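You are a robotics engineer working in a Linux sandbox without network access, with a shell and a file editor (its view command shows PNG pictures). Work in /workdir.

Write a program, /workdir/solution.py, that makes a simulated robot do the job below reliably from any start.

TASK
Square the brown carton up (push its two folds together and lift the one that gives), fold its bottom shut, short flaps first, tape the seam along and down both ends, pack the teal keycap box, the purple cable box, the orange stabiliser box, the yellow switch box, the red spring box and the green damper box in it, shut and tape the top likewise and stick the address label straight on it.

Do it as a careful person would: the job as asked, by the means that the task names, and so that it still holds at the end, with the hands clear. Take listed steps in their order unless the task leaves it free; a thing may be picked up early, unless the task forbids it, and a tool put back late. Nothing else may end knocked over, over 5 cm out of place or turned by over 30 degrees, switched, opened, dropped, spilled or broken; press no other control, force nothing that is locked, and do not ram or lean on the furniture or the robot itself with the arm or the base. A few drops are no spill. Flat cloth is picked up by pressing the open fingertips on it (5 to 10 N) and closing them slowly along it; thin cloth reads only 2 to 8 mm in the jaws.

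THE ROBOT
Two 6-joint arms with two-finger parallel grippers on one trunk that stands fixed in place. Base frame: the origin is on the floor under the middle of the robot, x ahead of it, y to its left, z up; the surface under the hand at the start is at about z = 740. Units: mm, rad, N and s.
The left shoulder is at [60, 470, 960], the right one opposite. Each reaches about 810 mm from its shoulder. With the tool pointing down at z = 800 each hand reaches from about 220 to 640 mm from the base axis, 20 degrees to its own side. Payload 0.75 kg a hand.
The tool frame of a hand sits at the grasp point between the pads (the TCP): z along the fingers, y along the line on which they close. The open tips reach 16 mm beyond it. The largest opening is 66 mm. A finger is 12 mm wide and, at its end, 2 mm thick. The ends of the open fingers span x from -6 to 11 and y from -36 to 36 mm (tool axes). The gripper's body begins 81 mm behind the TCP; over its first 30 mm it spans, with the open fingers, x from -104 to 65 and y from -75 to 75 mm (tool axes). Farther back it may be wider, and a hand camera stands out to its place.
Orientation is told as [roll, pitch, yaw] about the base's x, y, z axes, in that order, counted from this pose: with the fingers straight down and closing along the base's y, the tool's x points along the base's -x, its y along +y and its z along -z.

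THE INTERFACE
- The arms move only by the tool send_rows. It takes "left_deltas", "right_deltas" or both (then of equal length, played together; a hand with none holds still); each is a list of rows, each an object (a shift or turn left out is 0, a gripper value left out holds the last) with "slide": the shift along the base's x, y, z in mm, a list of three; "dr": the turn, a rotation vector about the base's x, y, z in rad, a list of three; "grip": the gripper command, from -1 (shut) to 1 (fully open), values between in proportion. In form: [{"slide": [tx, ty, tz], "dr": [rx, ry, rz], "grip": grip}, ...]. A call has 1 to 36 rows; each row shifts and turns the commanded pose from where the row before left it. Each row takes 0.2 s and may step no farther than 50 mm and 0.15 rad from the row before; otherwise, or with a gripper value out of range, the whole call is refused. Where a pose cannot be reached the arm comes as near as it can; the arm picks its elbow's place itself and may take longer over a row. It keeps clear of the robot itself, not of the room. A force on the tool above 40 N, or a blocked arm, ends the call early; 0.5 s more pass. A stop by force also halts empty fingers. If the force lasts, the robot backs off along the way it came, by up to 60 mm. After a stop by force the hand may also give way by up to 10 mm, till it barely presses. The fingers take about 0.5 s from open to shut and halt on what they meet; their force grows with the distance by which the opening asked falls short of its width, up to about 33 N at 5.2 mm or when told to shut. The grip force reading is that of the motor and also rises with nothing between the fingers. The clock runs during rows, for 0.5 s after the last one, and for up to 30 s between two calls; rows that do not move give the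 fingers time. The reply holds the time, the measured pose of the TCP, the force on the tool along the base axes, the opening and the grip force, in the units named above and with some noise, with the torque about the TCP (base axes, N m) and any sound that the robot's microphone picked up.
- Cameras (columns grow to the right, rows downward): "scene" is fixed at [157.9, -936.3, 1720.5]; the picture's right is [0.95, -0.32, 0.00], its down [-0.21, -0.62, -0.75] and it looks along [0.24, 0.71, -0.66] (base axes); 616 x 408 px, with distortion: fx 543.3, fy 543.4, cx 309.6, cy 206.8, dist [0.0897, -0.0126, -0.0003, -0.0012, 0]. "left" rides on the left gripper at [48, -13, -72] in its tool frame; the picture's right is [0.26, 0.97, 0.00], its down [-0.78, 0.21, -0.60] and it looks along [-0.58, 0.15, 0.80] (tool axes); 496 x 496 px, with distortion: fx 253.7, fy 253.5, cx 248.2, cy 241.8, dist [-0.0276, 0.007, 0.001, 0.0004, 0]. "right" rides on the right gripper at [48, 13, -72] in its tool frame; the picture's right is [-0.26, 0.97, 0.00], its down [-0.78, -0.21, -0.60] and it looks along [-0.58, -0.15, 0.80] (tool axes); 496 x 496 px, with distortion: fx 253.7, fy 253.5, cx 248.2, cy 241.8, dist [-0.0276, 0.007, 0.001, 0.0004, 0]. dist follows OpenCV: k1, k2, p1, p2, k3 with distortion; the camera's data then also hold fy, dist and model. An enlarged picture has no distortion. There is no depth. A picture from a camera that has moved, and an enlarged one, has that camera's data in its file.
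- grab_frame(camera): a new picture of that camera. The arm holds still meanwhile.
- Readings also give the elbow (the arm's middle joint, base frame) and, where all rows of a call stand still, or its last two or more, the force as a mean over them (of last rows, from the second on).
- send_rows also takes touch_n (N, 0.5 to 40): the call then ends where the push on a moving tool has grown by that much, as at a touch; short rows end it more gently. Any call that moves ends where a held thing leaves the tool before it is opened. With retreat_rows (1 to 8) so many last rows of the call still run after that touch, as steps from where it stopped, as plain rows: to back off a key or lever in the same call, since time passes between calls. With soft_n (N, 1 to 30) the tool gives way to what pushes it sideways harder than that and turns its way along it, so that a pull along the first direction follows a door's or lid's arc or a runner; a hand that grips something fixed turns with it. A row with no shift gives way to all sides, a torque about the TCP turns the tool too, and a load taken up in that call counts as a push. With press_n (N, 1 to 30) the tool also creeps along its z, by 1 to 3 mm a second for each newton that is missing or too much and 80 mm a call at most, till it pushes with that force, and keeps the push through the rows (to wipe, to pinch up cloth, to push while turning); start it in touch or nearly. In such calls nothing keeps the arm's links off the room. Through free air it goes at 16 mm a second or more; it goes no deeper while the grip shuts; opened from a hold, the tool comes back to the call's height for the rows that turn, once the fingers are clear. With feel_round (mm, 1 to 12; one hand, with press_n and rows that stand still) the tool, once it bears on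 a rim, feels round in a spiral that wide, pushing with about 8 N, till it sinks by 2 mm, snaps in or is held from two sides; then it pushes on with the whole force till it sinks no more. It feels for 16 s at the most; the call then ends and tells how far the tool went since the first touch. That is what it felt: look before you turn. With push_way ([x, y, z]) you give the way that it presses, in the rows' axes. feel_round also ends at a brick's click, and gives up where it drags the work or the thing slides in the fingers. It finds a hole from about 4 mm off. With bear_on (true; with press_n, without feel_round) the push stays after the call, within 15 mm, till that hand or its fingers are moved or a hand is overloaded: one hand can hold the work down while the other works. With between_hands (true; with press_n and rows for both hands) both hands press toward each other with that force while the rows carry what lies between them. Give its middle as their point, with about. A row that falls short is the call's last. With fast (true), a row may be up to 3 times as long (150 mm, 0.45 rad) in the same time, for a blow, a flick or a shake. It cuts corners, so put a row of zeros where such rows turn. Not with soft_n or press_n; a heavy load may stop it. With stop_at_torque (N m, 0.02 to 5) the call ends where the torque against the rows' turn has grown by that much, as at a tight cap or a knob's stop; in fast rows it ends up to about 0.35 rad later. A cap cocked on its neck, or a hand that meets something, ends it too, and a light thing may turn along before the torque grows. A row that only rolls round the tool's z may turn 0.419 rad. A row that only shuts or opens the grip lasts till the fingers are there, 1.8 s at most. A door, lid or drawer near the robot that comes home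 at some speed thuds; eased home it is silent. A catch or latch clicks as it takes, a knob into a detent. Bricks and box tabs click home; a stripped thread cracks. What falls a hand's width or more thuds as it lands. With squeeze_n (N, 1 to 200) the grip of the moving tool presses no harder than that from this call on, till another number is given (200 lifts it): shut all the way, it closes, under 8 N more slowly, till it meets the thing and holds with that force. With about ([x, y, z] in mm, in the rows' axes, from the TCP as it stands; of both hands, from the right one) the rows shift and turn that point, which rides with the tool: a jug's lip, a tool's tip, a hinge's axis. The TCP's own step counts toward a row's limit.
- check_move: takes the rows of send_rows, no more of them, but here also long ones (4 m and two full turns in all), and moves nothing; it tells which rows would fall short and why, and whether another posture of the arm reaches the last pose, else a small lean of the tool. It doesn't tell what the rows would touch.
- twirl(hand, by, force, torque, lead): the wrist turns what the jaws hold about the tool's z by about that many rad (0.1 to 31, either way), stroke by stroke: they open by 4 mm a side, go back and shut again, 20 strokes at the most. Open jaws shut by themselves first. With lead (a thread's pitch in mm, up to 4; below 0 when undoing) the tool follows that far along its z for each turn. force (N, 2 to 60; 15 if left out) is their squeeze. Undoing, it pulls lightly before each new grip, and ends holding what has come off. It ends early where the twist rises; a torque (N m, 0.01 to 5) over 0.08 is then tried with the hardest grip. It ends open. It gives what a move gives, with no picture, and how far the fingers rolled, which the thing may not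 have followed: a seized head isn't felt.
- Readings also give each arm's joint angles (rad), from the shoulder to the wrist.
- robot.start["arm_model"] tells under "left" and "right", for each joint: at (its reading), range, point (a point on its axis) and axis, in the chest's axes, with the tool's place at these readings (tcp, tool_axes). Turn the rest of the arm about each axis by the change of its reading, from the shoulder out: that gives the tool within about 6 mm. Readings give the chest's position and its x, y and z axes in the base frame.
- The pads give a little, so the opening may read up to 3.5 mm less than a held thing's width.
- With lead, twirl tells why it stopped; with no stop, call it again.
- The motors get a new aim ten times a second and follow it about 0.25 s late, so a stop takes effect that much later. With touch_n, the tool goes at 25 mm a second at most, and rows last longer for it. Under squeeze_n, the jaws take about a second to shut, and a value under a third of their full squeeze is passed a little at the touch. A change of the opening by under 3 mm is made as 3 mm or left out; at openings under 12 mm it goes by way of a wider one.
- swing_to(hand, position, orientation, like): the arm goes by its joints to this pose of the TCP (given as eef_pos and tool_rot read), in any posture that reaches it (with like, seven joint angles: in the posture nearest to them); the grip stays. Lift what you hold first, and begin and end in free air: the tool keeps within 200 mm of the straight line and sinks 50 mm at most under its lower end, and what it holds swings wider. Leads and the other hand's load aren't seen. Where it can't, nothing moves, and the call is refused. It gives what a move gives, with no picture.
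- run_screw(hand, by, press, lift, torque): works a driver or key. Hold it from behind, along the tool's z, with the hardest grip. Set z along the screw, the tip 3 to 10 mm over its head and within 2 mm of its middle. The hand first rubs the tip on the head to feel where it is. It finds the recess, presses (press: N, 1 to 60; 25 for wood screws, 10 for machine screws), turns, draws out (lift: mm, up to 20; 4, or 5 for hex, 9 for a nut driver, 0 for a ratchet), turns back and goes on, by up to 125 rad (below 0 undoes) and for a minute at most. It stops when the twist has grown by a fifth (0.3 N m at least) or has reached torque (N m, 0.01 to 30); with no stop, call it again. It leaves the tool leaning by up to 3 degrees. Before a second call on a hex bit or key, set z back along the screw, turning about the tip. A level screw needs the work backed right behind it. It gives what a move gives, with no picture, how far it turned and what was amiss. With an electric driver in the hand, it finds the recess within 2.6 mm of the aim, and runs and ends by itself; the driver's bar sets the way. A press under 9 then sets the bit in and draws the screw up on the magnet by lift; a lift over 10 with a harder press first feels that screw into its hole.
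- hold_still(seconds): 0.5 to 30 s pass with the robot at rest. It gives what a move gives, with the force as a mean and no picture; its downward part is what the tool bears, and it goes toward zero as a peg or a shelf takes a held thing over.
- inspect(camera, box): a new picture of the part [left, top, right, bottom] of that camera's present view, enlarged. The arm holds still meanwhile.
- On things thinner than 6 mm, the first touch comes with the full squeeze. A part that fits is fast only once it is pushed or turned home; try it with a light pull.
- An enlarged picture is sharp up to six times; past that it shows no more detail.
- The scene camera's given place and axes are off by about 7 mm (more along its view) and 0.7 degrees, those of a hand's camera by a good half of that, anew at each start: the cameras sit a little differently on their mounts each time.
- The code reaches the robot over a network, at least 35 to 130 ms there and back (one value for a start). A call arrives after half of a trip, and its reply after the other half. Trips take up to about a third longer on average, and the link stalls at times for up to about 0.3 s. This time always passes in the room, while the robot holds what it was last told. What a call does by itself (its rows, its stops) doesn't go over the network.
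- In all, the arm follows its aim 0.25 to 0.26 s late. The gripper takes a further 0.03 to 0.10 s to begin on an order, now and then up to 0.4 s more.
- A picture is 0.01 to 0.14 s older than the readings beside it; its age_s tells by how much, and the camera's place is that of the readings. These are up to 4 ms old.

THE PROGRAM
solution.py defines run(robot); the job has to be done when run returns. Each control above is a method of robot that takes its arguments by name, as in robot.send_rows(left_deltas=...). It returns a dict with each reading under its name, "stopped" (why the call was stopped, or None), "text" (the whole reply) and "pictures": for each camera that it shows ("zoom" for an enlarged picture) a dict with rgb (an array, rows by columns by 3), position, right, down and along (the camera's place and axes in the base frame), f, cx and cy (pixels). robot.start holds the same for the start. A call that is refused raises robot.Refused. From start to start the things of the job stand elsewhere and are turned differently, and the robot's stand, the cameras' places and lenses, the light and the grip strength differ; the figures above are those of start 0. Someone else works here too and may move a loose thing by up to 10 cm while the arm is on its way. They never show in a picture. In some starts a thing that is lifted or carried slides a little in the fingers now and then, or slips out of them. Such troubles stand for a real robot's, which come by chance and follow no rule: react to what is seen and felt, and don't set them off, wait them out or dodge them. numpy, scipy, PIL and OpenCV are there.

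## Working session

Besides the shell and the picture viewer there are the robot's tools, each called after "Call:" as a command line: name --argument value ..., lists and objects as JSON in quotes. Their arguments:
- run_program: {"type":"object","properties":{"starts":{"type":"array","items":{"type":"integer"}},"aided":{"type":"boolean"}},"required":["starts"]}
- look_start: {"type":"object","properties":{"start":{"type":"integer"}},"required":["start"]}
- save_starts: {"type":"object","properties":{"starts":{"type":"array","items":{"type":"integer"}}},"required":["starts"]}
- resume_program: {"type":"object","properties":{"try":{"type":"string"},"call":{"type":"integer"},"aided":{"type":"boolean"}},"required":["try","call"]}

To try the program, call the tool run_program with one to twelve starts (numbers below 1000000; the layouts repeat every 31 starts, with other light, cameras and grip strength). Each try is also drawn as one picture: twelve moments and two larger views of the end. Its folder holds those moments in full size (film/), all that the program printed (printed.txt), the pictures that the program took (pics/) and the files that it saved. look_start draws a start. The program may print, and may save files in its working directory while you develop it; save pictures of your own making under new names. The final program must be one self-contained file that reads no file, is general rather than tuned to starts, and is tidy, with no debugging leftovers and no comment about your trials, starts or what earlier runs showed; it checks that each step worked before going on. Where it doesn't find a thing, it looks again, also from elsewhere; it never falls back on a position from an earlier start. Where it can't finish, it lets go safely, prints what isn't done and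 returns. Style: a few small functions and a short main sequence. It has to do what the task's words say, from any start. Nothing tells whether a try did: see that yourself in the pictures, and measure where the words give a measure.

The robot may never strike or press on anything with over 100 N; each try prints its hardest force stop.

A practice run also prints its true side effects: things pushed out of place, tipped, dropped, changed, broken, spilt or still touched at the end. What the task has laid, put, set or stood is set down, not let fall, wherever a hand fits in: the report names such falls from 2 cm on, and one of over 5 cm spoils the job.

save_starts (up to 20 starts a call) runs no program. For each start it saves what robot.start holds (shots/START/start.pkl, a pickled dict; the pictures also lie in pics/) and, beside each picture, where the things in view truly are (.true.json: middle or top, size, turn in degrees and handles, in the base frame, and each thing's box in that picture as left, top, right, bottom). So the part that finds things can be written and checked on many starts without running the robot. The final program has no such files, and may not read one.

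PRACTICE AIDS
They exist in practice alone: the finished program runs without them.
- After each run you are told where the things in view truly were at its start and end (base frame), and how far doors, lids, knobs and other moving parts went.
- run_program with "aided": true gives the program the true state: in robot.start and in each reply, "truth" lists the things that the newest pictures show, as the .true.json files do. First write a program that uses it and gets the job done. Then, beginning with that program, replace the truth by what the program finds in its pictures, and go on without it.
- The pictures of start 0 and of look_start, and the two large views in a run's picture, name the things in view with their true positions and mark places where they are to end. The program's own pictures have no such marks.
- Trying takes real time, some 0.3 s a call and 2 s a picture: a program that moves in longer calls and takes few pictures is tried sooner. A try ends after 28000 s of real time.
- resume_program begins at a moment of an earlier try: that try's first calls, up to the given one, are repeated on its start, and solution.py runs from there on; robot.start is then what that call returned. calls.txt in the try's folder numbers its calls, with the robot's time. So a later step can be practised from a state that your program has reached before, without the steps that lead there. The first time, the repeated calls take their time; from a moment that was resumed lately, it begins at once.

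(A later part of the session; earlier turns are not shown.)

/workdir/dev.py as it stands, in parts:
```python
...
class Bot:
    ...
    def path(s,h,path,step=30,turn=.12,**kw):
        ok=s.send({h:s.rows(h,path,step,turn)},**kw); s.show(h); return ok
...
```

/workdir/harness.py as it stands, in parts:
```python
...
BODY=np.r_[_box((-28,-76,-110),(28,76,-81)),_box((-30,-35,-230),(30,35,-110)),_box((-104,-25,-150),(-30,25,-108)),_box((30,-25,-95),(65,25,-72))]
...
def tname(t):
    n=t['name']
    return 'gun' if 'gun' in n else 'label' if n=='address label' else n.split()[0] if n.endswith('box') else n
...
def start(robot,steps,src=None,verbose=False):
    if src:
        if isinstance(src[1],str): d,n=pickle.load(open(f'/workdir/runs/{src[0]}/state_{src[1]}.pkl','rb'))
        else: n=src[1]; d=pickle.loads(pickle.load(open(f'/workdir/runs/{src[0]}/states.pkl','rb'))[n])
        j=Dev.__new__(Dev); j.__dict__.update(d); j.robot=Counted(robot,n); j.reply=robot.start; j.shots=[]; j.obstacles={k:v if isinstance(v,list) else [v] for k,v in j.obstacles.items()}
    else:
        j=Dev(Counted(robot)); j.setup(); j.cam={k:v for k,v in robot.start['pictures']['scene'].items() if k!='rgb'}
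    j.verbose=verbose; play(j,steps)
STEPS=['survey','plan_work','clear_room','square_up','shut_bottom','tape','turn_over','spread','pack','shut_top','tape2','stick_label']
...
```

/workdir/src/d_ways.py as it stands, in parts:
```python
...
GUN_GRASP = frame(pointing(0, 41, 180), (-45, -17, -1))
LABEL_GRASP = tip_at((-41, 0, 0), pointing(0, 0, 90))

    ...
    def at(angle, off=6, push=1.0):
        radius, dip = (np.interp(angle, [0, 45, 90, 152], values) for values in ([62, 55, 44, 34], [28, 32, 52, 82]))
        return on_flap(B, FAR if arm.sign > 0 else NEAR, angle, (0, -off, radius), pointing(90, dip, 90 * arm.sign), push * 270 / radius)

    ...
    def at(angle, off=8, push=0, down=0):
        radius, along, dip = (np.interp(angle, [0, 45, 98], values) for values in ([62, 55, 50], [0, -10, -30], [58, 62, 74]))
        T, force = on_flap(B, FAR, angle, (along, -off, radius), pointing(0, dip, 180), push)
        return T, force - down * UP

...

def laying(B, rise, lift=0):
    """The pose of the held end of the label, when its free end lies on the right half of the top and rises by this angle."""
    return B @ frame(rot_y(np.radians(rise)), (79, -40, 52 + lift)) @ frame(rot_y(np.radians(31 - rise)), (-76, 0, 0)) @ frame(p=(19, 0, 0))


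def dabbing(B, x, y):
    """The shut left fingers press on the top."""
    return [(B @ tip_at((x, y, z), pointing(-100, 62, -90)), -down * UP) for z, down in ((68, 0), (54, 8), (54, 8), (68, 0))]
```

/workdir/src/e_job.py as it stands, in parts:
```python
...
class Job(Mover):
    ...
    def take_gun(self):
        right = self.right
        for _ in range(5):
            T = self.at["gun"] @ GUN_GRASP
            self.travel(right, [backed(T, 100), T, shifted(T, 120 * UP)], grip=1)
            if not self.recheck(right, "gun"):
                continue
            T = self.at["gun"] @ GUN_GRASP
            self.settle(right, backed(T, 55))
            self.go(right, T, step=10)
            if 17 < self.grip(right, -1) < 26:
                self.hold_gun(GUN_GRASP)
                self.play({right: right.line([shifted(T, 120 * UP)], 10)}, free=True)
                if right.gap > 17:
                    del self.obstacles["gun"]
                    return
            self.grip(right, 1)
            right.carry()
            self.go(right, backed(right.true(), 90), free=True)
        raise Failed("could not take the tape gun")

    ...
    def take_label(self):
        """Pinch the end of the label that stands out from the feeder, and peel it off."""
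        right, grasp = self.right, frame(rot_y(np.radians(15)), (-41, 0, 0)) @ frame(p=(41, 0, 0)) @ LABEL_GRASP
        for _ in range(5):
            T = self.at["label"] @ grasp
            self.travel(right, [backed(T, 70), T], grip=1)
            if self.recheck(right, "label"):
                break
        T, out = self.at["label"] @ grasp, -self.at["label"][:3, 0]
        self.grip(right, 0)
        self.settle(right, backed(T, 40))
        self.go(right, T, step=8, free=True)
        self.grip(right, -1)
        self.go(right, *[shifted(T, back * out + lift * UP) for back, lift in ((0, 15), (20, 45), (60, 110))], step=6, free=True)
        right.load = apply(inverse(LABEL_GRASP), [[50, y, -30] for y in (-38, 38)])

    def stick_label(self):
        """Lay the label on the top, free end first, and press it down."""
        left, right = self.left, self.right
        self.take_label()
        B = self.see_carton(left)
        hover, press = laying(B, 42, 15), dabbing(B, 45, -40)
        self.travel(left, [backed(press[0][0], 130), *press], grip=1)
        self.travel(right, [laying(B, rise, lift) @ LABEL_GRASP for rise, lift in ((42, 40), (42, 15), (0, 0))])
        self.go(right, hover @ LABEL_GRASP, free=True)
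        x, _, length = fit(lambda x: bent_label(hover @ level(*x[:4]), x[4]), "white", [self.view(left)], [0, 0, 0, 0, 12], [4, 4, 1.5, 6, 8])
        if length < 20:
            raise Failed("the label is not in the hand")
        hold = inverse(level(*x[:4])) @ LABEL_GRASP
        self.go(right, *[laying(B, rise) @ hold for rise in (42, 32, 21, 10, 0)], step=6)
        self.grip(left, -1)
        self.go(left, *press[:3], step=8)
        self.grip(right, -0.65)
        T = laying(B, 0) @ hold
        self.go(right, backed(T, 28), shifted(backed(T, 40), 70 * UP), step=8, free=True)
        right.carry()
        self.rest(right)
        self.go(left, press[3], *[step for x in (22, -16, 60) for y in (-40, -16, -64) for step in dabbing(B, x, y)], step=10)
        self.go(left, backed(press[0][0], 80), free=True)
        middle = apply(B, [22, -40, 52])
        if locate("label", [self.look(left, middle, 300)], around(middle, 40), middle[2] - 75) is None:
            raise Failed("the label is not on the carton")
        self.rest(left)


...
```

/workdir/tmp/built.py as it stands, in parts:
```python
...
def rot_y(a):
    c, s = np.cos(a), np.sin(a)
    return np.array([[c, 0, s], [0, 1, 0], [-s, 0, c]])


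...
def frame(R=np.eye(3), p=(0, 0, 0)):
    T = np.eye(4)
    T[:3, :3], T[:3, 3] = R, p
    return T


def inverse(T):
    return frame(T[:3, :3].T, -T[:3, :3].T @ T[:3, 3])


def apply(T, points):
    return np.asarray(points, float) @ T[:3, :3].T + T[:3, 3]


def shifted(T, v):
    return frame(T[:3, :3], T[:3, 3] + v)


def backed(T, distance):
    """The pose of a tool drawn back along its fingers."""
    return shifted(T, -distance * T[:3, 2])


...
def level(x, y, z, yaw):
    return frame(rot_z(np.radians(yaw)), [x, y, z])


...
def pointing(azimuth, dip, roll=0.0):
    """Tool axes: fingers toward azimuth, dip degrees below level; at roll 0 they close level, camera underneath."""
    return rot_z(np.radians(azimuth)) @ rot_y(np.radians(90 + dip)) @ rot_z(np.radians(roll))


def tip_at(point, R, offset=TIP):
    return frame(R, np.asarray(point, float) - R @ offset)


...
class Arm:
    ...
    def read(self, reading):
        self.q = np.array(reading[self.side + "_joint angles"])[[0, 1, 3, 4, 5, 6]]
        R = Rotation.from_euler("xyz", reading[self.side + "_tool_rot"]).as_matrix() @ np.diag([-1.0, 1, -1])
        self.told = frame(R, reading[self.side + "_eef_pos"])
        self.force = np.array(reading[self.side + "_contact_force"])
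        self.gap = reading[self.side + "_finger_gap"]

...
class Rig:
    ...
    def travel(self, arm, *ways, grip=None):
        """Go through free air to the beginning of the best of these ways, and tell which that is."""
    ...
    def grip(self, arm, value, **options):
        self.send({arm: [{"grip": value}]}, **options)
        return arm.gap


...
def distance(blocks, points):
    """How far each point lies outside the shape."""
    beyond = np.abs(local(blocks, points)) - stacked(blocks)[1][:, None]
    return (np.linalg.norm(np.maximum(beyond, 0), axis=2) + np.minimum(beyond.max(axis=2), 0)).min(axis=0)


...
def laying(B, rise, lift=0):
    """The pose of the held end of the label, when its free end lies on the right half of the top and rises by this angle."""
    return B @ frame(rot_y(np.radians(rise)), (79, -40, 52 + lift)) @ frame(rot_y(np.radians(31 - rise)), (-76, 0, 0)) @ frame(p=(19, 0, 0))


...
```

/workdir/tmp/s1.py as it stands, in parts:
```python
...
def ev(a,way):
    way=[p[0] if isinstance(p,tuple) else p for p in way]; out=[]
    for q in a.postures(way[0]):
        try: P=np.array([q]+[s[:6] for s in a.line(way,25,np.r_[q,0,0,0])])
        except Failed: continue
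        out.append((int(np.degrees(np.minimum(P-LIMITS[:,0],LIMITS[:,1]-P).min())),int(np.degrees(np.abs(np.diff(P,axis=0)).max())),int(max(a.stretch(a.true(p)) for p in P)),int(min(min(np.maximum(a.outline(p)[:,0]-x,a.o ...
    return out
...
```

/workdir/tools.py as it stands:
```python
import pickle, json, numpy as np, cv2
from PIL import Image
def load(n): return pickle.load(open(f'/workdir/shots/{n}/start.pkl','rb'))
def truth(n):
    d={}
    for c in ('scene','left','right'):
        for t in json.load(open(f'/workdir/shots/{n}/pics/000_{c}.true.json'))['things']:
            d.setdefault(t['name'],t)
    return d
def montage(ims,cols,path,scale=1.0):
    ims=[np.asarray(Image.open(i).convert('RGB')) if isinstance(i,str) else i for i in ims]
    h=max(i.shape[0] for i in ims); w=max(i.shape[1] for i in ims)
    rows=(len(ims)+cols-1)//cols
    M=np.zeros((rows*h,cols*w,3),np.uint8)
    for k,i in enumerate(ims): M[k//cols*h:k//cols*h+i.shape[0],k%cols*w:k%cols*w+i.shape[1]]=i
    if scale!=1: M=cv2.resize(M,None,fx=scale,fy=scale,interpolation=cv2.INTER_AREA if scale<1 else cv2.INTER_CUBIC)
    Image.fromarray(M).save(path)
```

```bash
cd /workdir/tmp && cat > l2.py <<'E'
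from s1 import *
def lg(az,roll=90): return tip_at((-38,-az*0.25,0),pointing(az,0,roll))
B=level(377,39,790,-15)
for az,pitch in ((0,35),(0,45),(35,30),(45,25),(45,35),(50,30)):
  for roll in (90,):
    G=lg(az,roll); g=frame(rot_y(np.radians(pitch)), (-25, 0, 0)) @ frame(p=(25, 0, 0))@G
    way=[laying(B,r,l)@G for r,l in ((42,40),(42,15),(20,0),(0,0))]
    print('az',az,pitch,roll,'lay',ev(R,way),'carton %.0f'%min(distance([(B,vec(118,83,51))],apply(T,BODY)).min() for T in way),'low %.0f'%min(apply(T,BODY)[:,2].min() for T in way))
    out=[]
    for n in (11,15,26,28,29,7,1,18,8,27,25,9,0):
        T={tname(t):t for t in tools.truth(n).values()}['label']; Lb=level(*T['centre'],T['yaw']+90); T=Lb@g; o=-Lb[:3,0]
        e=ev(R,[backed(T,60),T,shifted(T,10*o+45*UP),shifted(T,20*o+110*UP)]); e=max(e) if e else None
        out.append(f'{n}:{e and (e[0],e[1],e[2],e[3])}'.replace(' ',''))
    print('   ',*out,'low %.0f'%apply(T,BODY)[:,2].min(),'cam',apply(inverse(Lb)@T@R.eye,[0,0,0]).round())
E
python3 l2.py
```

```text
az 0 35 90 lay [(9, 2, 539, 52), (19, 2, 539, 52)] carton 13 low 837
    11:(1,26,139,19) 15:(7,15,160,35) 26:(11,7,183,35) 28:(13,19,195,35) 29:(14,17,198,35) 7:(12,16,190,35) 1:(16,15,205,35) 18:(23,13,238,47) 8:(35,9,291,58) 27:(32,16,409,166) 25:(44,9,334,106) 9:(26,14,340,128) 0:(35,14,296,84) low 816 cam [-101.   45.   68.]
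az 0 45 90 lay [(9, 2, 539, 52), (19, 2, 539, 52)] carton 13 low 837
    11:(9,35,177,38) 15:(13,19,194,49) 26:(19,52,222,61) 28:(18,35,232,61) 29:(22,23,234,61) 7:(20,68,228,61) 1:(23,20,241,61) 18:(30,17,272,61) 8:(42,10,322,75) 27:(37,12,434,196) 25:(47,10,361,116) 9:(45,18,368,138) 0:(36,26,327,103) low 839 cam [-88.  45.  80.]
az 35 30 90 lay [(36, 4, 406, 35), (36, 4, 406, 35)] carton 10 low 819
    11:(15,9,170,3) 15:(35,5,272,20) 26:(30,6,241,27) 28:(38,5,278,36) 29:(22,7,217,26) 7:(29,6,240,27) 1:(21,7,217,27) 18:(37,4,337,36) 8:(29,6,270,45) 27:(21,3,481,183) 25:(27,3,437,115) 9:(29,3,421,127) 0:(38,5,323,94) low 787 cam [-115.  -23.   66.]
az 45 25 90 lay [(37, 3, 376, 26), (37, 3, 376, 26)] carton 19 low 811
    11:(21,7,207,-1) 15:(35,4,319,10) 26:(35,5,276,16) 28:(35,4,316,41) 29:(28,6,247,16) 7:(34,5,273,20) 1:(28,6,246,16) 18:(30,4,378,35) 8:(34,5,287,58) 27:(14,3,512,176) 25:(20,3,477,131) 9:(22,3,454,136) 0:(32,4,349,86) low 771 cam [-117.  -42.   56.]
az 45 35 90 lay [(37, 3, 376, 26), (37, 3, 376, 26)] carton 19 low 811
    11:(23,6,210,10) 15:(40,4,322,28) 26:(38,5,282,35) 28:(39,4,323,49) 29:(32,6,253,33) 7:(38,5,280,36) 1:(32,6,252,30) 18:(33,4,385,47) 8:(37,5,296,59) 27:(15,3,522,191) 25:(22,3,485,144) 9:(24,3,462,153) 0:(35,4,358,109) low 787 cam [-106.  -42.   72.]
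az 50 30 90 lay [(33, 3, 363, 22), (38, 3, 363, 22)] carton 27 low 807
    11:(25,6,231,4) 15:(35,4,343,19) 26:(37,5,299,26) 28:(34,4,343,53) 29:(33,5,267,26) 7:(37,5,294,27) 1:(33,5,265,26) 18:(29,4,405,43) 8:(36,5,304,66) 27:(11,3,535,186) 25:(17,3,504,148) 9:(20,3,476,154) 0:(31,4,369,99) low 775 cam [-109.  -52.   63.]
```

```bash
cd /workdir && python3 - <<'E'
import re
p='src/d_ways.py'; s=open(p).read()
s=s.replace("LABEL_GRASP = tip_at((-41, 0, 0), pointing(0, 0, 90))","LABEL_GRASP = tip_at((-38, -10, 0), pointing(40, 0, 90))")
s=s.replace('''def laying(B, rise, lift=0):''','''def peeling(label):
    """The right hand at the end of the label that stands out from the feeder, which it bends upward."""
    return label @ frame(rot_y(np.radians(30)), (-25, 0, 0)) @ frame(p=(25, 0, 0)) @ LABEL_GRASP


def laying(B, rise, lift=0):''').replace("(79, -40, 52 + lift)","(79, -38, 52 + lift)")
open(p,'w').write(s)
p='src/e_job.py'; s=open(p).read()
s=s.replace("""        right, grasp = self.right, frame(rot_y(np.radians(15)), (-41, 0, 0)) @ frame(p=(41, 0, 0)) @ LABEL_GRASP
        for _ in range(5):
            T = self.at["label"] @ grasp
            self.travel(right, [backed(T, 70), T], grip=1)""","""        right = self.right
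        for _ in range(5):
            T = peeling(self.at["label"])
            self.travel(right, [backed(T, 60), T], grip=1)""")
s=s.replace("""T, out = self.at["label"] @ grasp, -self.at["label"][:3, 0]
        self.grip(right, 0)
""","""T, out = peeling(self.at["label"]), -self.at["label"][:3, 0]
        self.grip(right, 0.6)
""").replace("((0, 15), (20, 45), (60, 110))","((0, 15), (15, 45), (30, 120))")
s=s.replace("right.load = apply(inverse(LABEL_GRASP), [[50, y, -30] for y in (-38, 38)])","right.load = apply(inverse(LABEL_GRASP), [[50, y, -30] for y in (-38, 38)])")
s=s.replace("dabbing(B, 45, -40)","dabbing(B, 45, -38)").replace("for y in (-40, -16, -64)","for y in (-38, -14, -62)").replace("[22, -40, 52]","[22, -38, 52]")
open(p,'w').write(s)
E
cat > solution.py <<'E'
import sys; sys.path.insert(0,'/workdir')
from harness import *
def run(robot):
    start(robot,STEPS)
E
python3 harness.py 11,8 2>&1 | tail -60
```

```text
      ! pack_box:453>put:163 {'lcarton': 10}
      ! pack_box:453>put:170 {'lcarton': 10}
      ! shut_top:466>perform:112 {'llimit': 7, 'lcarton': 3, 'rcarton': 9}
      ! shut_top:468 {'llimit': 7, 'lcarton': 3}
      ! shut_top:472>perform:112 {'lcarton': 3}
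      ! shut_top:476>perform:112 {'rcarton': 3}
      ! shut_top:478 {'lcarton': 3, 'rcarton': 3}
      ! tape:384>take_gun:340 {'rthings': -16}
      ! tape:384>take_gun:343 {'rthings': -16}
      ! tape:390 {'lshelf': 11}
      ! tape:398 {'lshelf': 11}
      ! tape:405>roll:362 {'rshelf': -3}
      ! cut_tape:376>roll:362 {'rshelf': -5}
      ! cut_tape:378>roll:362 {'rshelf': -7}
      ! tape:409>return_gun:416 {'rthings': -6}
      ! tape:409>return_gun:417 {'rthings': -16}
      ! tape:409>return_gun:421 {'rthings': -16}
      ! stick_label:501>take_label:493 {'rshelf': 9}
      ! stick_label:501>take_label:495 {'rshelf': 9}
  839 END
--- start 8
      ! break_open:251>perform:112 {'rthings': 0}
      ! square_up:287>bend_over:271 {'lcarton': 3}
      ! square_up:287>bend_over:273 {'lcarton': 3}
      ! shut_bottom:319>stand:304 {'rjump': 3}
      ! fold:313>perform:112 {'lcarton': 3, 'rcarton': 3}
      ! shut_bottom:321>fold:315 {'lcarton': 3, 'rcarton': 3}
      ! tape:384>take_gun:340 {'rshelf': -8}
      ! tape:384>take_gun:343 {'rshelf': -5}
      ! cut_tape:378>roll:362 {'rstretch': 11}
      ! tape:409>return_gun:413 {'rstretch': 11}
      ! tape:409>return_gun:416 {'rshelf': 5}
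      ! tape:409>return_gun:417 {'rshelf': -5}
      ! tape:409>return_gun:421 {'rshelf': -5}
      ! turn_over:435>move_carton:427 {'rlimit': 9}
      ! turn_over:435>move_carton:428 {'rlimit': 5, 'rshelf': 0, 'rthings': 8}
      ! pack_box:447>take:145 {'lshelf': 10}
      ! pack_box:453>put:163 {'lcarton': 10}
      ! pack_box:453>put:170 {'lcarton': 10}
      ! pack_box:453>put:163 {'lcarton': 10}
      ! pack_box:453>put:170 {'lcarton': 10}
      ! pack_box:453>put:162 {'lcarton': 10}
      ! pack_box:453>put:163 {'lcarton': 10}
      ! pack_box:453>put:170 {'lcarton': 10}
      ! shut_top:466>perform:112 {'llimit': 7, 'lcarton': 3, 'rcarton': 9}
      ! shut_top:468 {'llimit': 7, 'lcarton': 3}
      ! shut_top:472>perform:112 {'lcarton': 3}
      ! shut_top:476>perform:112 {'rcarton': 3}
      ! shut_top:478 {'lcarton': 3, 'rcarton': 3}
      ! tape:384>take_gun:340 {'rshelf': -8}
      ! tape:384>take_gun:343 {'rshelf': -5}
      ! tape:390 {'lshelf': 11}
      ! tape:398 {'lshelf': 11}
      ! tape:405>roll:362 {'rshelf': -3}
      ! cut_tape:376>roll:362 {'rshelf': -5}
      ! cut_tape:378>roll:362 {'rshelf': -7}
      ! tape:409>return_gun:416 {'rshelf': 5}
      ! tape:409>return_gun:417 {'rshelf': -5}
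      ! tape:409>return_gun:421 {'rshelf': -5}
  880 END
```

Call:
run_program --starts '[1,8,11,12,18,25]' --aided true

```text
start 1: the program ran to its end; ended at 104 s after 48 calls; force stops 1, the hardest at 40 N; side effects: post carton right is still touched; post carton back is still touched; post carton left is still touched; post keycaps is still touched; picture: runs/087_start1/film.png
truly, at the start (base frame, mm): brown carton middle [421.0, 91.0, 742.0], turned -88.0 degrees; teal keycap box middle [371.0, 348.0, 758.0], turned 3.0 degrees; brown carton inside top [379.0, 89.0, 823.0], turned -88.0 degrees; purple cable box middle [623.0, 325.0, 758.0], turned 100.0 degrees; orange stabiliser box middle [435.0, 434.0, 758.0], turned 8.0 degrees; yellow switch box middle [473.0, 296.0, 758.0], turned 80.0 degrees; red spring box middle [538.0, 451.0, 758.0], turned -35.0 degrees; green damper box middle [685.0, 430.0, 758.0], turned 128.0 degrees; address label middle [460.0, -418.0, 815.0], turned -95.0 degrees; brown carton front bottom flap middle [332.0, 88.0, 742.0], turned to 0.0 degrees (shut 90.0, open 0.0); brown carton left bottom flap middle [335.0, 123.0, 748.0], turned to 0.0 degrees (shut 90.0, open 0.0); brown carton back bottom flap middle [338.0, -72.0, 751.0], turned to 0.0 degrees (shut 90.0, open 0.0); brown carton left wall middle [420.0, 126.0, 748.0], turned to 2.0 degrees (shut 90.0, open 0.0); brown carton back wall middle [426.0, -69.0, 751.0], turned to 178.0 degrees (shut 90.0, open 0.0); brown carton left top flap middle [505.0, 129.0, 748.0], turned to 0.0 degrees (shut 90.0, open 0.0); brown carton front top flap middle [510.0, 94.0, 742.0], turned to 0.0 degrees (shut 90.0, open 0.0)
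truly, at the end (base frame, mm): brown carton middle [398.0, 122.0, 751.0], turned -91.0 degrees; teal keycap box middle [379.0, 334.0, 758.0], turned 4.0 degrees; brown carton inside top [356.0, 115.0, 833.0], turned -91.0 degrees; purple cable box middle [623.0, 325.0, 758.0], turned 100.0 degrees; orange stabiliser box middle [435.0, 434.0, 758.0], turned 8.0 degrees; yellow switch box middle [414.0, 496.0, 758.0], turned 90.0 degrees; red spring box middle [538.0, 451.0, 758.0], turned -35.0 degrees; green damper box middle [685.0, 430.0, 758.0], turned 128.0 degrees; address label middle [460.0, -418.0, 815.0], turned -95.0 degrees; brown carton left wall middle [399.0, 198.0, 833.0], turned to 65.3 degrees (shut 90.0, open 0.0); brown carton right wall middle [397.0, -34.0, 812.0], turned to 65.3 degrees (shut 90.0, open 0.0); brown carton left top flap middle [484.0, 197.0, 833.0], turned to 0.0 degrees (shut 90.0, open 0.0); brown carton left bottom flap middle [314.0, 199.0, 833.0], turned to 0.0 degrees (shut 90.0, open 0.0); brown carton right top flap middle [481.0, -35.0, 812.0], turned to -0.0 degrees (shut 90.0, open 0.0); brown carton back wall middle [397.0, 43.0, 894.0], turned to 114.7 degrees (shut 90.0, open 0.0); brown carton right bottom flap middle [312.0, -33.0, 812.0], turned to -0.0 degrees (shut 90.0, open 0.0)
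truly, parts that move: brown carton front bottom flap turns from 90 (shut) to 0 (open) degrees: 0 at the start, 0 to 0.1 on the way, 0.1 at the end; brown carton left bottom flap turns from 90 (shut) to 0 (open) degrees: 0 at the start, 0 to 0 on the way, 0 at the end; brown carton back bottom flap turns from 90 (shut) to 0 (open) degrees: 0 at the start, 0 to 0 on the way, 0 at the end; brown carton left wall turns from 90 (shut) to 0 (open) degrees: 2 at the start, 2 to 65.5 on the way, 65.3 at the end; brown carton back wall turns from 90 (shut) to 0 (open) degrees: 178 at the start, 114.6 to 178 on the way, 114.7 at the end; brown carton left top flap turns from 90 (shut) to 0 (open) degrees: 0 at the start, 0 to 0 on the way, 0 at the end; brown carton front top flap turns from 90 (shut) to 0 (open) degrees: 0 at the start, 0 to 0 on the way, 0 at the end; brown carton back top flap turns from 90 (shut) to 0 (open) degrees: 0 at the start, 0 to 0 on the way, 0 at the end
   25   note teal [382. 348. 761.] err [11.   0.1  3.3] -0.4
   25   note purple [635. 325. 761.] err [11.5 -0.   3.5] -0.1
   25   note orange [446. 434. 761.] err [11.5 -0.4  2.8] 0.1
   25   note yellow [484. 296. 761.] err [11.  -0.4  2.9] -0.8
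   25   note red [550. 451. 761.] err [11.9 -0.5  2.9] -0.4
   25   note green [697. 430. 762.] err [11.7  0.   4. ] -0.6
   25   note gun [ 524. -262.  770.] err [10.6  0.7  0.7] 0.3
   25   note label [ 470. -417.  819.] err [10.4  0.7  3.6] -0.3
   25 == survey done at call 21
   25 == plan_work done at call 21
   44   note yellow [483. 296. 761.] err [10.5 -0.4  2.7] 0.0
   61 == clear_room done at call 33
   70   carton [433.  92. 827. -88.] skew 2 [-0. -0.  0.  0.] [0.73] | err [11.19  1.63  3.98] [-0.2  -0.13 -0.23] skew 2 
   88   carton [406. 124. 829. -89.] skew 2 [-0. -0.  0.  0.] [0.8] | err [10.26  0.51  4.86] [-0.27  0.18 -0.02] skew 2 fb0
  104    >> stopped in row 5 (left hand): the force on the tool passed its limit at 40 N (the readings are from after the stop); the commanded
  104 FAILED Failed('a move was cut short: stopped in row 5 (left hand): the force on the tool passed its limit at 40 N (the readings are from after the stop); the commanded pose is now the measured one') together:315 < perform:112 < break_open:251 < square_up:285 < play:158

start 8: the program ran to its end; ended at 205 s after 93 calls; force stops 0; side effects: none; picture: runs/087_start8/film.png
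truly, at the start (base frame, mm): brown carton middle [426.0, 190.0, 742.0], turned -90.0 degrees; teal keycap box middle [313.0, 396.0, 758.0], turned -30.0 degrees; brown carton inside top [384.0, 190.0, 823.0], turned -90.0 degrees; purple cable box middle [451.0, 360.0, 758.0], turned -8.0 degrees; orange stabiliser box middle [613.0, 308.0, 758.0], turned 139.0 degrees; yellow switch box middle [372.0, 592.0, 758.0], turned -4.0 degrees; red spring box middle [633.0, 441.0, 758.0], turned 116.0 degrees; green damper box middle [489.0, 517.0, 758.0], turned -58.0 degrees; address label middle [511.0, -300.0, 815.0], turned -90.0 degrees; brown carton back bottom flap middle [337.0, 30.0, 751.0], turned to 0.0 degrees (shut 90.0, open 0.0); brown carton back wall middle [426.0, 30.0, 751.0], turned to 178.0 degrees (shut 90.0, open 0.0); brown carton front bottom flap middle [337.0, 190.0, 742.0], turned to 0.0 degrees (shut 90.0, open 0.0); brown carton left bottom flap middle [341.0, 225.0, 748.0], turned to 0.0 degrees (shut 90.0, open 0.0); brown carton back top flap middle [515.0, 30.0, 751.0], turned to 0.0 degrees (shut 90.0, open 0.0); brown carton left wall middle [426.0, 225.0, 748.0], turned to 2.0 degrees (shut 90.0, open 0.0); blue tape gun middle [445.0, -171.0, 769.0], turned 10.0 degrees
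truly, at the end (base frame, mm): brown carton middle [412.0, 46.0, 742.0], turned -90.0 degrees; teal keycap box middle [295.0, 547.0, 758.0], turned 44.0 degrees; brown carton inside top [370.0, 46.0, 823.0], turned -90.0 degrees; purple cable box middle [454.0, 586.0, 758.0], turned -1.0 degrees; orange stabiliser box middle [613.0, 308.0, 758.0], turned 139.0 degrees; yellow switch box middle [372.0, 592.0, 758.0], turned -4.0 degrees; red spring box middle [633.0, 441.0, 758.0], turned 116.0 degrees; green damper box middle [489.0, 517.0, 758.0], turned -58.0 degrees; address label middle [511.0, -300.0, 815.0], turned -90.0 degrees; brown carton back bottom flap middle [323.0, 48.0, 905.0], turned to 0.0 degrees (shut 90.0, open 0.0); brown carton right bottom flap middle [327.0, -70.0, 824.0], turned to 0.0 degrees (shut 90.0, open 0.0); brown carton back wall middle [412.0, 48.0, 905.0], turned to 89.4 degrees (shut 90.0, open 0.0); brown carton front bottom flap middle [323.0, 46.0, 742.0], turned to 0.1 degrees (shut 90.0, open 0.0); brown carton left bottom flap middle [327.0, 164.0, 824.0], turned to 0.0 degrees (shut 90.0, open 0.0); brown carton back top flap middle [501.0, 48.0, 905.0], turned to 0.0 degrees (shut 90.0, open 0.0); brown carton left wall middle [412.0, 164.0, 824.0], turned to 90.6 degrees (shut 90.0, open 0.0)
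truly, parts that move: brown carton back bottom flap turns from 90 (shut) to 0 (open) degrees: 0 at the start, 0 to 0 on the way, 0 at the end; brown carton back wall turns from 90 (shut) to 0 (open) degrees: 178 at the start, 45 to 178 on the way, 89.4 at the end; brown carton front bottom flap turns from 90 (shut) to 0 (open) degrees: 0 at the start, 0 to 0.1 on the way, 0.1 at the end; brown carton left bottom flap turns from 90 (shut) to 0 (open) degrees: 0 at the start, 0 to 0 on the way, 0 at the end; brown carton back top flap turns from 90 (shut) to 0 (open) degrees: 0 at the start, 0 to 0 on the way, 0 at the end; brown carton left wall turns from 90 (shut) to 0 (open) degrees: 2 at the start, 2 to 96.5 on the way, 90.6 at the end; brown carton left top flap turns from 90 (shut) to 0 (open) degrees: 0 at the start, 0 to 0 on the way, 0 at the end; brown carton front top flap turns from 90 (shut) to 0 (open) degrees: 0 at the start, 0 to 0.2 on the way, 0.2 at the end
   24   note teal [306. 400. 758.] err [-6.5  3.7  0.4] -0.1
   24   note purple [446. 365. 758.] err [-5.1  4.9 -0.4] 0.5
   24   note orange [609. 315. 757.] err [-3.7  6.7 -1. ] 1.2
   24   note yellow [364. 598. 756.] err [-7.6  5.7 -1.5] 1.2
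   24   note red [628. 448. 757.] err [-4.9  7.3 -1. ] 0.5
   24   note green [482. 523. 757.] err [-6.5  5.9 -0.9] 0.6
   24 == survey done at call 21
   24 == plan_work done at call 21
   44   note teal [308. 399. 758.] err [-5.1  3.4 -0.5] 0.4
   64   note purple [446. 365. 758.] err [-5.   4.7 -0.5] 0.2
   76   note purple [496. 445. 755.] err [-2.8  8.1 -3.1] 4.2
   79   note purple [493. 442. 757.] err [-6.1  4.5 -0.6] 0.3
   95 == clear_room done at call 56
  103   carton [422. 194. 826. -89.] skew 2 [-0. -0.  0.  0.] [0.72] | err [-3.99  4.55  2.51] [-0.2  -0.12  0.54] skew 2 
  120   carton [405. 222. 826. -89.] skew 2 [-0. -0.  0.  0.] [0.79] | err [-4.03  3.91  2.64] [-0.19  0.05  0.57] skew 2 fb0
  155   carton [405. 222. 824. -89.] skew 33 [-0. -0.  0.  0.] [0.82] | err [-5.29  4.13  0.24] [-0.28  0.07  0.88] skew 32 
  197   carton [410.  51. 825. -89.] skew 90 [-0. -0.  0.  0.] [0.84] | err [-2.21  5.36  0.82] [-0.06 -0.01  0.74] skew 91 
  197 == square_up done at call 91
  205    >> right hand out of reach, approached as far as the arm can: row 1 (row 1: the arm would meet the robot's body; short by 6.0 mm and 
  205 FAILED Failed('a move was cut short: out of reach') together:315 < go:318 < settle:366 < stand:301 < shut_bottom:319 < play:158

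start 11: the program ran to its end; ended at 765 s after 324 calls; force stops 0; side effects: none; picture: runs/087_start11/film.png
truly, at the start (base frame, mm): brown carton middle [440.0, 119.0, 742.0], turned -67.0 degrees; teal keycap box middle [396.0, 337.0, 758.0], turned -174.0 degrees; brown carton inside top [401.0, 103.0, 823.0], turned -67.0 degrees; purple cable box middle [319.0, 488.0, 758.0], turned -114.0 degrees; orange stabiliser box middle [622.0, 346.0, 758.0], turned -147.0 degrees; yellow switch box middle [623.0, 446.0, 758.0], turned 172.0 degrees; red spring box middle [601.0, 231.0, 758.0], turned -76.0 degrees; green damper box middle [513.0, 426.0, 758.0], turned -63.0 degrees; address label middle [373.0, -375.0, 815.0], turned -81.0 degrees; brown carton front bottom flap middle [358.0, 84.0, 742.0], turned to 0.0 degrees (shut 90.0, open 0.0); brown carton left bottom flap middle [348.0, 118.0, 748.0], turned to 0.0 degrees (shut 90.0, open 0.0); brown carton back bottom flap middle [421.0, -63.0, 751.0], turned to 0.0 degrees (shut 90.0, open 0.0); brown carton left wall middle [426.0, 151.0, 748.0], turned to 2.0 degrees (shut 90.0, open 0.0); brown carton back wall middle [503.0, -28.0, 751.0], turned to 178.0 degrees (shut 90.0, open 0.0); brown carton left top flap middle [504.0, 185.0, 748.0], turned to 0.0 degrees (shut 90.0, open 0.0); brown carton front top flap middle [521.0, 154.0, 742.0], turned to 0.0 degrees (shut 90.0, open 0.0)
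truly, at the end (base frame, mm): brown carton middle [362.0, -19.0, 790.0], turned 169.0 degrees; teal keycap box middle [446.0, 83.0, 765.0], turned 169.0 degrees; brown carton inside top [378.0, 61.0, 748.0], turned 169.0 degrees; purple cable box middle [434.0, 23.0, 765.0], turned 169.0 degrees; orange stabiliser box middle [360.0, 67.0, 763.0], turned -100.0 degrees; yellow switch box middle [448.0, 86.0, 801.0], turned -9.0 degrees; red spring box middle [434.0, 23.0, 801.0], turned 168.0 degrees; green damper box middle [377.0, 65.0, 800.0], turned -101.0 degrees; address label middle [373.0, -376.0, 815.0], turned -81.0 degrees; brown carton right top flap middle [261.0, 83.0, 875.0], turned to -0.0 degrees (shut 90.0, open 0.0); brown carton right wall middle [261.0, 84.0, 790.0], turned to 88.9 degrees (shut 90.0, open 0.0); brown carton right bottom flap middle [302.0, 76.0, 745.0], turned to 89.7 degrees (shut 90.0, open 0.0); brown carton back top flap middle [397.0, 175.0, 861.0], turned to -55.9 degrees (shut 90.0, open 0.0); brown carton front top flap middle [356.0, -53.0, 860.0], turned to -56.7 degrees (shut 90.0, open 0.0); brown carton back wall middle [390.0, 142.0, 790.0], turned to 91.1 degrees (shut 90.0, open 0.0); brown carton back bottom flap middle [383.0, 102.0, 742.0], turned to 90.0 degrees (shut 90.0, open 0.0)
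truly, parts that move: brown carton front bottom flap turns from 90 (shut) to 0 (open) degrees: 0 at the start, 0 to 90.3 on the way, 90 at the end; brown carton left bottom flap turns from 90 (shut) to 0 (open) degrees: 0 at the start, 0 to 144.8 on the way, 89.7 at the end; brown carton back bottom flap turns from 90 (shut) to 0 (open) degrees: 0 at the start, -2 to 90.3 on the way, 90 at the end; brown carton left wall turns from 90 (shut) to 0 (open) degrees: 2 at the start, 2 to 98.5 on the way, 88.9 at the end; brown carton back wall turns from 90 (shut) to 0 (open) degrees: 178 at the start, 45 to 178 on the way, 91.1 at the end; brown carton left top flap turns from 90 (shut) to 0 (open) degrees: 0 at the start, 0 to 0 on the way, -0 at the end; brown carton front top flap turns from 90 (shut) to 0 (open) degrees: 0 at the start, -99 to 1.9 on the way, -56.7 at the end; brown carton right bottom flap turns from 90 (shut) to 0 (open) degrees: -0 at the start, -0 to 147.6 on the way, 89.7 at the end
4   carton [384. -21. 868. -23.] skew 89 [90. 92. 90. 92.] [0.83] | err [ 1.11 -3.52 -0.7 ] [ 0.08 -0.04 -0.63] skew 89 bb90 fb90 ft0 lb90
  479   carton [363.  40. 788. -15.] skew 91 [ 0. -0. -0.  0.] [0.76] | err [ 0.97 -3.57 -2.02] [ 0.01  0.04 -0.45] skew 89 bb90 bt0 fb90 ft0 lb89
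  479 == turn_over done at call 181
  514   carton [364.  42. 789. -15.] skew 91 [-57.  -1. -55.  -0.] [0.77] | err [ 1.67 -1.39 -1.04] [ 0.07 -0.07 -0.5 ] skew 89 bt-56 fb90 ft-57 rb89
  514 == spread done at call 191
  526   carton [364.  42. 790. -15.] skew 91 [-57.  -1. -55.  -0.] [0.9] | err [ 1.55 -1.32 -0.21] [-0.02  0.01 -0.6 ] skew 89 ft-57
  528    >> stopped in row 5 (left hand): the held thing left the tool; the commanded pose is now the measured one
  532   seat teal [0. 0. 0.] [0. 0. 0.]
  544   note teal [445. 314. 754.] err [ 5.37 -4.31 -3.78] -0.2
  549   note teal [444. 312. 758.] err [ 4.43 -5.55  0.45] -0.2
  557   carton [371.  57. 788. -12.] skew 91 [-57.  -1. -55.  -0.] [0.95] | err [ 1.48 -1.97 -2.11] [-0.13  0.03 -0.61] skew 89 bb90 bt-55 ft-56
  570   seat teal [0. 0. 0.] [0. 0. 0.]
  582   note purple [324. 485. 756.] err [ 5.11 -2.52 -2.42] -0.1
  591   carton [372.  61. 790. -11.] skew 91 [-57.  -1. -55.  -0.] [0.97] | err [ 1.55 -1.11 -0.34] [ 0.01 -0.01 -0.53] skew 89 bt-56 ft-56
  616   carton [372.  61. 790. -11.] skew 91 [-57.  -1. -55.  -0.] [0.93] | err [ 1.65 -1.1  -0.36] [ 0.01  0.01 -0.51] skew 89 bt-55 ft-56
  635   note yellow [681. 453. 754.] err [ 6.33 -5.01 -4.03] -0.5
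  636   note yellow [682. 453. 754.] err [ 6.93 -5.06 -3.89] -0.7
  656   note yellow [350. 536. 755.] err [ 5.13 -2.61 -2.95] -0.8
  664   carton [379.  59. 790. -12.] skew 91 [-57.  -1. -55.  -0.] [0.96] | err [ 2.02 -1.36 -0.56] [-0.1   0.02 -0.76] skew 89 ft-56
  682   note red [604. 226. 754.] err [ 3.28 -5.04 -4.08] -0.2
  701   note red [350. 537. 755.] err [ 5.13 -2.75 -3.21] 0.0
  709   carton [379.  59. 790. -12.] skew 91 [-57.  -1. -55.  -0.] [0.96] | err [ 2.13 -1.2  -0.35] [-0.1   0.02 -0.72] skew 89 ft-56
  736   carton [379.  59. 789. -12.] skew 91 [-57.  -1. -55.  -0.] [0.94] | err [ 2.46 -1.89 -0.55] [ 0.01  0.04 -0.88] skew 89 bt-55 ft-56
  748 == pack done at call 318
  754   carton [379.  59. 790. -12.] skew 91 [-57.  -0. -55.   0.] [0.83] | err [ 1.79 -2.08  0.08] [ 0.02 -0.11 -0.68] skew 89 bt-55 ft-56 rb89
  765 FAILED Failed('the right arm cannot reach [435.  10. 845.]') best:254 < travel:355 < begin:107 < perform:111 < shut_top:466 < play:158

start 12: the program ran to its end; ended at 132 s after 66 calls; force stops 1, the hardest at 40 N; side effects: post stabilisers broken; post carton right is still touched; picture: runs/087_start12/film.png
truly, at the start (base frame, mm): brown carton middle [524.0, 73.0, 742.0], turned -163.0 degrees; teal keycap box middle [346.0, 283.0, 758.0], turned -144.0 degrees; brown carton inside top [512.0, 113.0, 823.0], turned -163.0 degrees; purple cable box middle [615.0, 509.0, 758.0], turned -100.0 degrees; orange stabiliser box middle [439.0, 274.0, 758.0], turned -85.0 degrees; yellow switch box middle [345.0, 422.0, 758.0], turned -5.0 degrees; red spring box middle [653.0, 287.0, 758.0], turned 126.0 degrees; green damper box middle [501.0, 375.0, 758.0], turned -115.0 degrees; address label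 middle [633.0, -396.0, 815.0], turned -82.0 degrees; brown carton right wall middle [338.0, 15.0, 745.0], turned to 2.0 degrees (shut 90.0, open 0.0); brown carton back wall middle [372.0, 26.0, 751.0], turned to 178.0 degrees (shut 90.0, open 0.0); brown carton right top flap middle [363.0, -66.0, 745.0], turned to -0.0 degrees (shut 90.0, open 0.0); brown carton back top flap middle [398.0, -59.0, 751.0], turned to 0.0 degrees (shut 90.0, open 0.0); brown carton front bottom flap middle [498.0, 158.0, 742.0], turned to 0.0 degrees (shut 90.0, open 0.0); brown carton back bottom flap middle [345.0, 110.0, 751.0], turned to 0.0 degrees (shut 90.0, open 0.0); brown carton left bottom flap middle [533.0, 164.0, 748.0], turned to 0.0 degrees (shut 90.0, open 0.0)
truly, at the end (base frame, mm): brown carton middle [404.0, 184.0, 742.0], turned -95.0 degrees; teal keycap box middle [378.0, 487.0, 758.0], turned -3.0 degrees; brown carton inside top [362.0, 187.0, 823.0], turned -95.0 degrees; purple cable box middle [615.0, 509.0, 758.0], turned -100.0 degrees; orange stabiliser box middle [475.0, 474.0, 758.0], turned -90.0 degrees; yellow switch box middle [345.0, 422.0, 758.0], turned -5.0 degrees; red spring box middle [653.0, 287.0, 758.0], turned 126.0 degrees; green damper box middle [501.0, 375.0, 758.0], turned -115.0 degrees; address label middle [633.0, -396.0, 815.0], turned -82.0 degrees; brown carton right wall middle [388.0, -11.0, 745.0], turned to 2.0 degrees (shut 90.0, open 0.0); brown carton left wall middle [407.0, 219.0, 748.0], turned to 2.0 degrees (shut 90.0, open 0.0); brown carton right bottom flap middle [303.0, -3.0, 745.0], turned to 0.0 degrees (shut 90.0, open 0.0); brown carton left top flap middle [492.0, 212.0, 748.0], turned to 0.0 degrees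 (shut 90.0, open 0.0); brown carton back wall middle [391.0, 25.0, 751.0], turned to 178.0 degrees (shut 90.0, open 0.0); brown carton left bottom flap middle [322.0, 226.0, 748.0], turned to 0.2 degrees (shut 90.0, open 0.0); brown carton right top flap middle [473.0, -17.0, 745.0], turned to 0.0 degrees (shut 90.0, open 0.0)
truly, parts that move: brown carton right wall turns from 90 (shut) to 0 (open) degrees: 2 at the start, 2 to 2 on the way, 2 at the end; brown carton back wall turns from 90 (shut) to 0 (open) degrees: 178 at the start, 178 to 178 on the way, 178 at the end; brown carton right top flap turns from 90 (shut) to 0 (open) degrees: -0 at the start, -0.1 to -0 on the way, 0 at the end; brown carton back top flap turns from 90 (shut) to 0 (open) degrees: 0 at the start, 0 to 0.5 on the way, 0.4 at the end; brown carton front bottom flap turns from 90 (shut) to 0 (open) degrees: 0 at the start, 0 to 0.1 on the way, 0.1 at the end; brown carton back bottom flap turns from 90 (shut) to 0 (open) degrees: 0 at the start, 0 to 0 on the way, 0 at the end; brown carton left bottom flap turns from 90 (shut) to 0 (open) degrees: 0 at the start, 0 to 0.4 on the way, 0.2 at the end; brown carton right bottom flap turns from 90 (shut) to 0 (open) degrees: -0 at the start, -0 to -0 on the way, 0 at the end
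   24 == survey done at call 21
   24 == plan_work done at call 21
   69    >> heard: crack
   74   seat orange [4. 2. 6.] [1. 1. 0.]
   81 == clear_room done at call 45
   90   carton [ 525.   77.  826. -162.] skew 2 [-0. -0. -0.  0.] [0.89] | err [0.69 3.99 2.35] [-0.3  -0.09  0.44] skew 2 
  108   carton [ 448.  169.  825. -125.] skew 2 [-0. -0. -0.  0.] [0.86] | err [-0.45  3.2   1.68] [-0.15  0.1   0.34] skew 2 bt0 lb0 rt0
  122   carton [403. 184. 826. -94.] skew 2 [-0. -0. -0.  0.] [0.86] | err [-0.97  2.63  2.9 ] [-0.13 -0.15 -0.01] skew 2 bt0 fb0 ft0 lb0
  132    >> stopped in row 14 (left hand): the force on the tool passed its limit at 40 N (the readings are from after the stop); the commande
  132 FAILED Failed('a move was cut short: stopped in row 14 (left hand): the force on the tool passed its limit at 40 N (the readings are from after the stop); the commanded pose is now the measured one') together:315 < perform:112 < break_open:251 < square_up:285 < play:158

start 18: the program ran to its end; ended at 128 s after 72 calls; force stops 0; side effects: post stabilisers is still touched; picture: runs/087_start18/film.png
truly, at the start (base frame, mm): brown carton middle [426.0, -24.0, 742.0], turned -101.0 degrees; teal keycap box middle [305.0, 229.0, 758.0], turned -162.0 degrees; brown carton inside top [384.0, -16.0, 823.0], turned -101.0 degrees; purple cable box middle [423.0, 200.0, 758.0], turned -156.0 degrees; orange stabiliser box middle [627.0, -110.0, 758.0], turned -27.0 degrees; yellow switch box middle [634.0, 213.0, 758.0], turned 19.0 degrees; red spring box middle [604.0, 334.0, 758.0], turned 84.0 degrees; green damper box middle [538.0, 241.0, 758.0], turned 18.0 degrees; address label middle [486.0, -563.0, 815.0], turned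 -89.0 degrees; brown carton back bottom flap middle [308.0, -164.0, 751.0], turned to 0.0 degrees (shut 90.0, open 0.0); brown carton back wall middle [395.0, -181.0, 751.0], turned to 178.0 degrees (shut 90.0, open 0.0); brown carton right bottom flap middle [305.0, -199.0, 745.0], turned to -0.0 degrees (shut 90.0, open 0.0); brown carton right wall middle [388.0, -216.0, 745.0], turned to 2.0 degrees (shut 90.0, open 0.0); brown carton left bottom flap middle [349.0, 27.0, 748.0], turned to 0.0 degrees (shut 90.0, open 0.0); brown carton front bottom flap middle [339.0, -7.0, 742.0], turned to 0.0 degrees (shut 90.0, open 0.0); brown carton left wall middle [433.0, 10.0, 748.0], turned to 2.0 degrees (shut 90.0, open 0.0)
truly, at the end (base frame, mm): teal keycap box middle [358.0, 332.0, 758.0], turned -180.0 degrees; brown carton inside top [384.0, -16.0, 823.0], turned -101.0 degrees; purple cable box middle [461.0, 340.0, 758.0], turned -180.0 degrees; orange stabiliser box middle [377.0, 32.0, 839.0], turned 45.0 degrees; yellow switch box middle [634.0, 213.0, 758.0], turned 19.0 degrees; red spring box middle [604.0, 334.0, 758.0], turned 84.0 degrees; green damper box middle [538.0, 241.0, 758.0], turned 18.0 degrees; address label middle [486.0, -563.0, 815.0], turned -89.0 degrees; brown carton left bottom flap middle [349.0, 27.0, 748.0], turned to 0.2 degrees (shut 90.0, open 0.0); brown carton left wall middle [433.0, 10.0, 748.0], turned to 2.0 degrees (shut 90.0, open 0.0); brown carton front bottom flap middle [339.0, -7.0, 742.0], turned to 0.0 degrees (shut 90.0, open 0.0); brown carton left top flap middle [516.0, -6.0, 748.0], turned to 0.0 degrees (shut 90.0, open 0.0); brown carton front top flap middle [513.0, -41.0, 742.0], turned to 0.0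 degrees (shut 90.0, open 0.0); brown carton back bottom flap middle [308.0, -164.0, 751.0], turned to 0.0 degrees (shut 90.0, open 0.0); brown carton back wall middle [395.0, -181.0, 751.0], turned to 178.0 degrees (shut 90.0, open 0.0); brown carton right bottom flap middle [305.0, -199.0, 745.0], turned to -0.0 degrees (shut 90.0, open 0.0)
truly, parts that move: brown carton back bottom flap turns from 90 (shut) to 0 (open) degrees: 0 at the start, 0 to 0 on the way, 0 at the end; brown carton back wall turns from 90 (shut) to 0 (open) degrees: 178 at the start, 178 to 178 on the way, 178 at the end; brown carton right bottom flap turns from 90 (shut) to 0 (open) degrees: -0 at the start, -0 to -0 on the way, -0 at the end; brown carton right wall turns from 90 (shut) to 0 (open) degrees: 2 at the start, 2 to 2 on the way, 2 at the end; brown carton left bottom flap turns from 90 (shut) to 0 (open) degrees: 0 at the start, 0 to 0.2 on the way, 0.2 at the end; brown carton front bottom flap turns from 90 (shut) to 0 (open) degrees: 0 at the start, 0 to 0 on the way, 0 at the end; brown carton left wall turns from 90 (shut) to 0 (open) degrees: 2 at the start, 2 to 2 on the way, 2 at the end; brown carton back top flap turns from 90 (shut) to 0 (open) degrees: 0 at the start, 0 to 0 on the way, 0 at the end
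   24 == survey done at call 21
   24 == plan_work done at call 21
   51   seat teal [0. 0. 0.] [0. 0. 0.]
   90    >> stopped in row 6 (right hand): the held thing left the tool; the commanded pose is now the measured one
  128 FAILED Failed('there is no room for the orange box') carry:184 < clear_room:232 < play:158

start 25: the program ran to its end; ended at 118 s after 55 calls; force stops 0; side effects: none; picture: runs/087_start25/film.png
truly, at the start (base frame, mm): brown carton middle [387.0, -7.0, 742.0], turned -68.0 degrees; teal keycap box middle [454.0, 225.0, 758.0], turned 108.0 degrees; brown carton inside top [349.0, -23.0, 823.0], turned -68.0 degrees; purple cable box middle [575.0, 9.0, 758.0], turned -68.0 degrees; orange stabiliser box middle [311.0, 263.0, 758.0], turned -106.0 degrees; yellow switch box middle [614.0, 154.0, 758.0], turned 4.0 degrees; red spring box middle [399.0, 331.0, 758.0], turned -6.0 degrees; green damper box middle [610.0, 247.0, 758.0], turned -53.0 degrees; address label middle [584.0, -523.0, 815.0], turned -77.0 degrees; brown carton left bottom flap middle [296.0, -7.0, 748.0], turned to 0.0 degrees (shut 90.0, open 0.0); brown carton front bottom flap middle [305.0, -41.0, 742.0], turned to 0.0 degrees (shut 90.0, open 0.0); brown carton left wall middle [374.0, 26.0, 748.0], turned to 2.0 degrees (shut 90.0, open 0.0); palm cover middle [541.0, 515.0, 752.0], turned -95.0 degrees; brown carton back bottom flap middle [366.0, -189.0, 751.0], turned to 0.0 degrees (shut 90.0, open 0.0); click button middle [611.0, 493.0, 758.0], turned -90.0 degrees; brown carton back wall middle [448.0, -155.0, 751.0], turned to 178.0 degrees (shut 90.0, open 0.0)
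truly, at the end (base frame, mm): brown carton middle [387.0, -7.0, 742.0], turned -68.0 degrees; teal keycap box middle [454.0, 225.0, 758.0], turned 108.0 degrees; brown carton inside top [349.0, -23.0, 823.0], turned -68.0 degrees; purple cable box middle [575.0, 9.0, 758.0], turned -68.0 degrees; orange stabiliser box middle [315.0, 355.0, 758.0], turned -134.0 degrees; yellow switch box middle [614.0, 154.0, 758.0], turned 4.0 degrees; red spring box middle [399.0, 331.0, 758.0], turned -6.0 degrees; green damper box middle [610.0, 247.0, 758.0], turned -53.0 degrees; address label middle [584.0, -523.0, 815.0], turned -77.0 degrees; brown carton left top flap middle [453.0, 58.0, 748.0], turned to 0.0 degrees (shut 90.0, open 0.0); brown carton front top flap middle [470.0, 27.0, 742.0], turned to 0.0 degrees (shut 90.0, open 0.0); brown carton left wall middle [374.0, 26.0, 748.0], turned to 2.0 degrees (shut 90.0, open 0.0); brown carton left bottom flap middle [296.0, -7.0, 748.0], turned to 0.0 degrees (shut 90.0, open 0.0); palm cover middle [541.0, 515.0, 752.0], turned -95.0 degrees; click button middle [611.0, 493.0, 758.0], turned -90.0 degrees; brown carton front bottom flap middle [305.0, -41.0, 742.0], turned to 0.0 degrees (shut 90.0, open 0.0)
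truly, parts that move: brown carton left bottom flap turns from 90 (shut) to 0 (open) degrees: 0 at the start, 0 to 0 on the way, 0 at the end; brown carton front bottom flap turns from 90 (shut) to 0 (open) degrees: 0 at the start, 0 to 0 on the way, 0 at the end; brown carton left wall turns from 90 (shut) to 0 (open) degrees: 2 at the start, 2 to 2 on the way, 2 at the end; brown carton back bottom flap turns from 90 (shut) to 0 (open) degrees: 0 at the start, 0 to 0 on the way, 0 at the end; brown carton back wall turns from 90 (shut) to 0 (open) degrees: 178 at the start, 178 to 178 on the way, 178 at the end; brown carton left top flap turns from 90 (shut) to 0 (open) degrees: 0 at the start, 0 to 0 on the way, 0 at the end; brown carton back top flap turns from 90 (shut) to 0 (open) degrees: 0 at the start, 0 to 0 on the way, 0 at the end; brown carton front top flap turns from 90 (shut) to 0 (open) degrees: 0 at the start, 0 to 0 on the way, 0 at the end
   26   note purple [576.   3. 756.] err [ 1.4 -5.8 -1.8] -0.5
   26   note yellow [617. 148. 756.] err [ 3.2 -5.9 -2.2] -0.2
   26   note green [614. 240. 756.] err [ 3.5 -6.6 -1.5] -1.0
   26   note label [ 581. -529.  814.] err [-2.9 -5.9 -1.3] -0.8
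   26 == survey done at call 21
   26 == plan_work done at call 21
   70   note teal [460. 220. 753.] err [ 6.5 -5.5 -4.9] -0.4
   80   note teal [461. 220. 752.] err [ 7.5 -5.5 -5.9] -0.2
   91   note teal [461. 220. 752.] err [ 7.4 -5.3 -5.9] -0.2
  102   note teal [461. 220. 752.] err [ 7.3 -5.4 -5.8] -0.2
  112   note teal [462. 219. 752.] err [ 7.5 -5.5 -5.8] -0.5
  118   note teal [470. 182. 756.] err [ 15.7 -42.6  -2.5] -0.4
  118 FAILED Failed('could not take the teal box') take:154 < carry:177 < clear_room:232 < play:158
```

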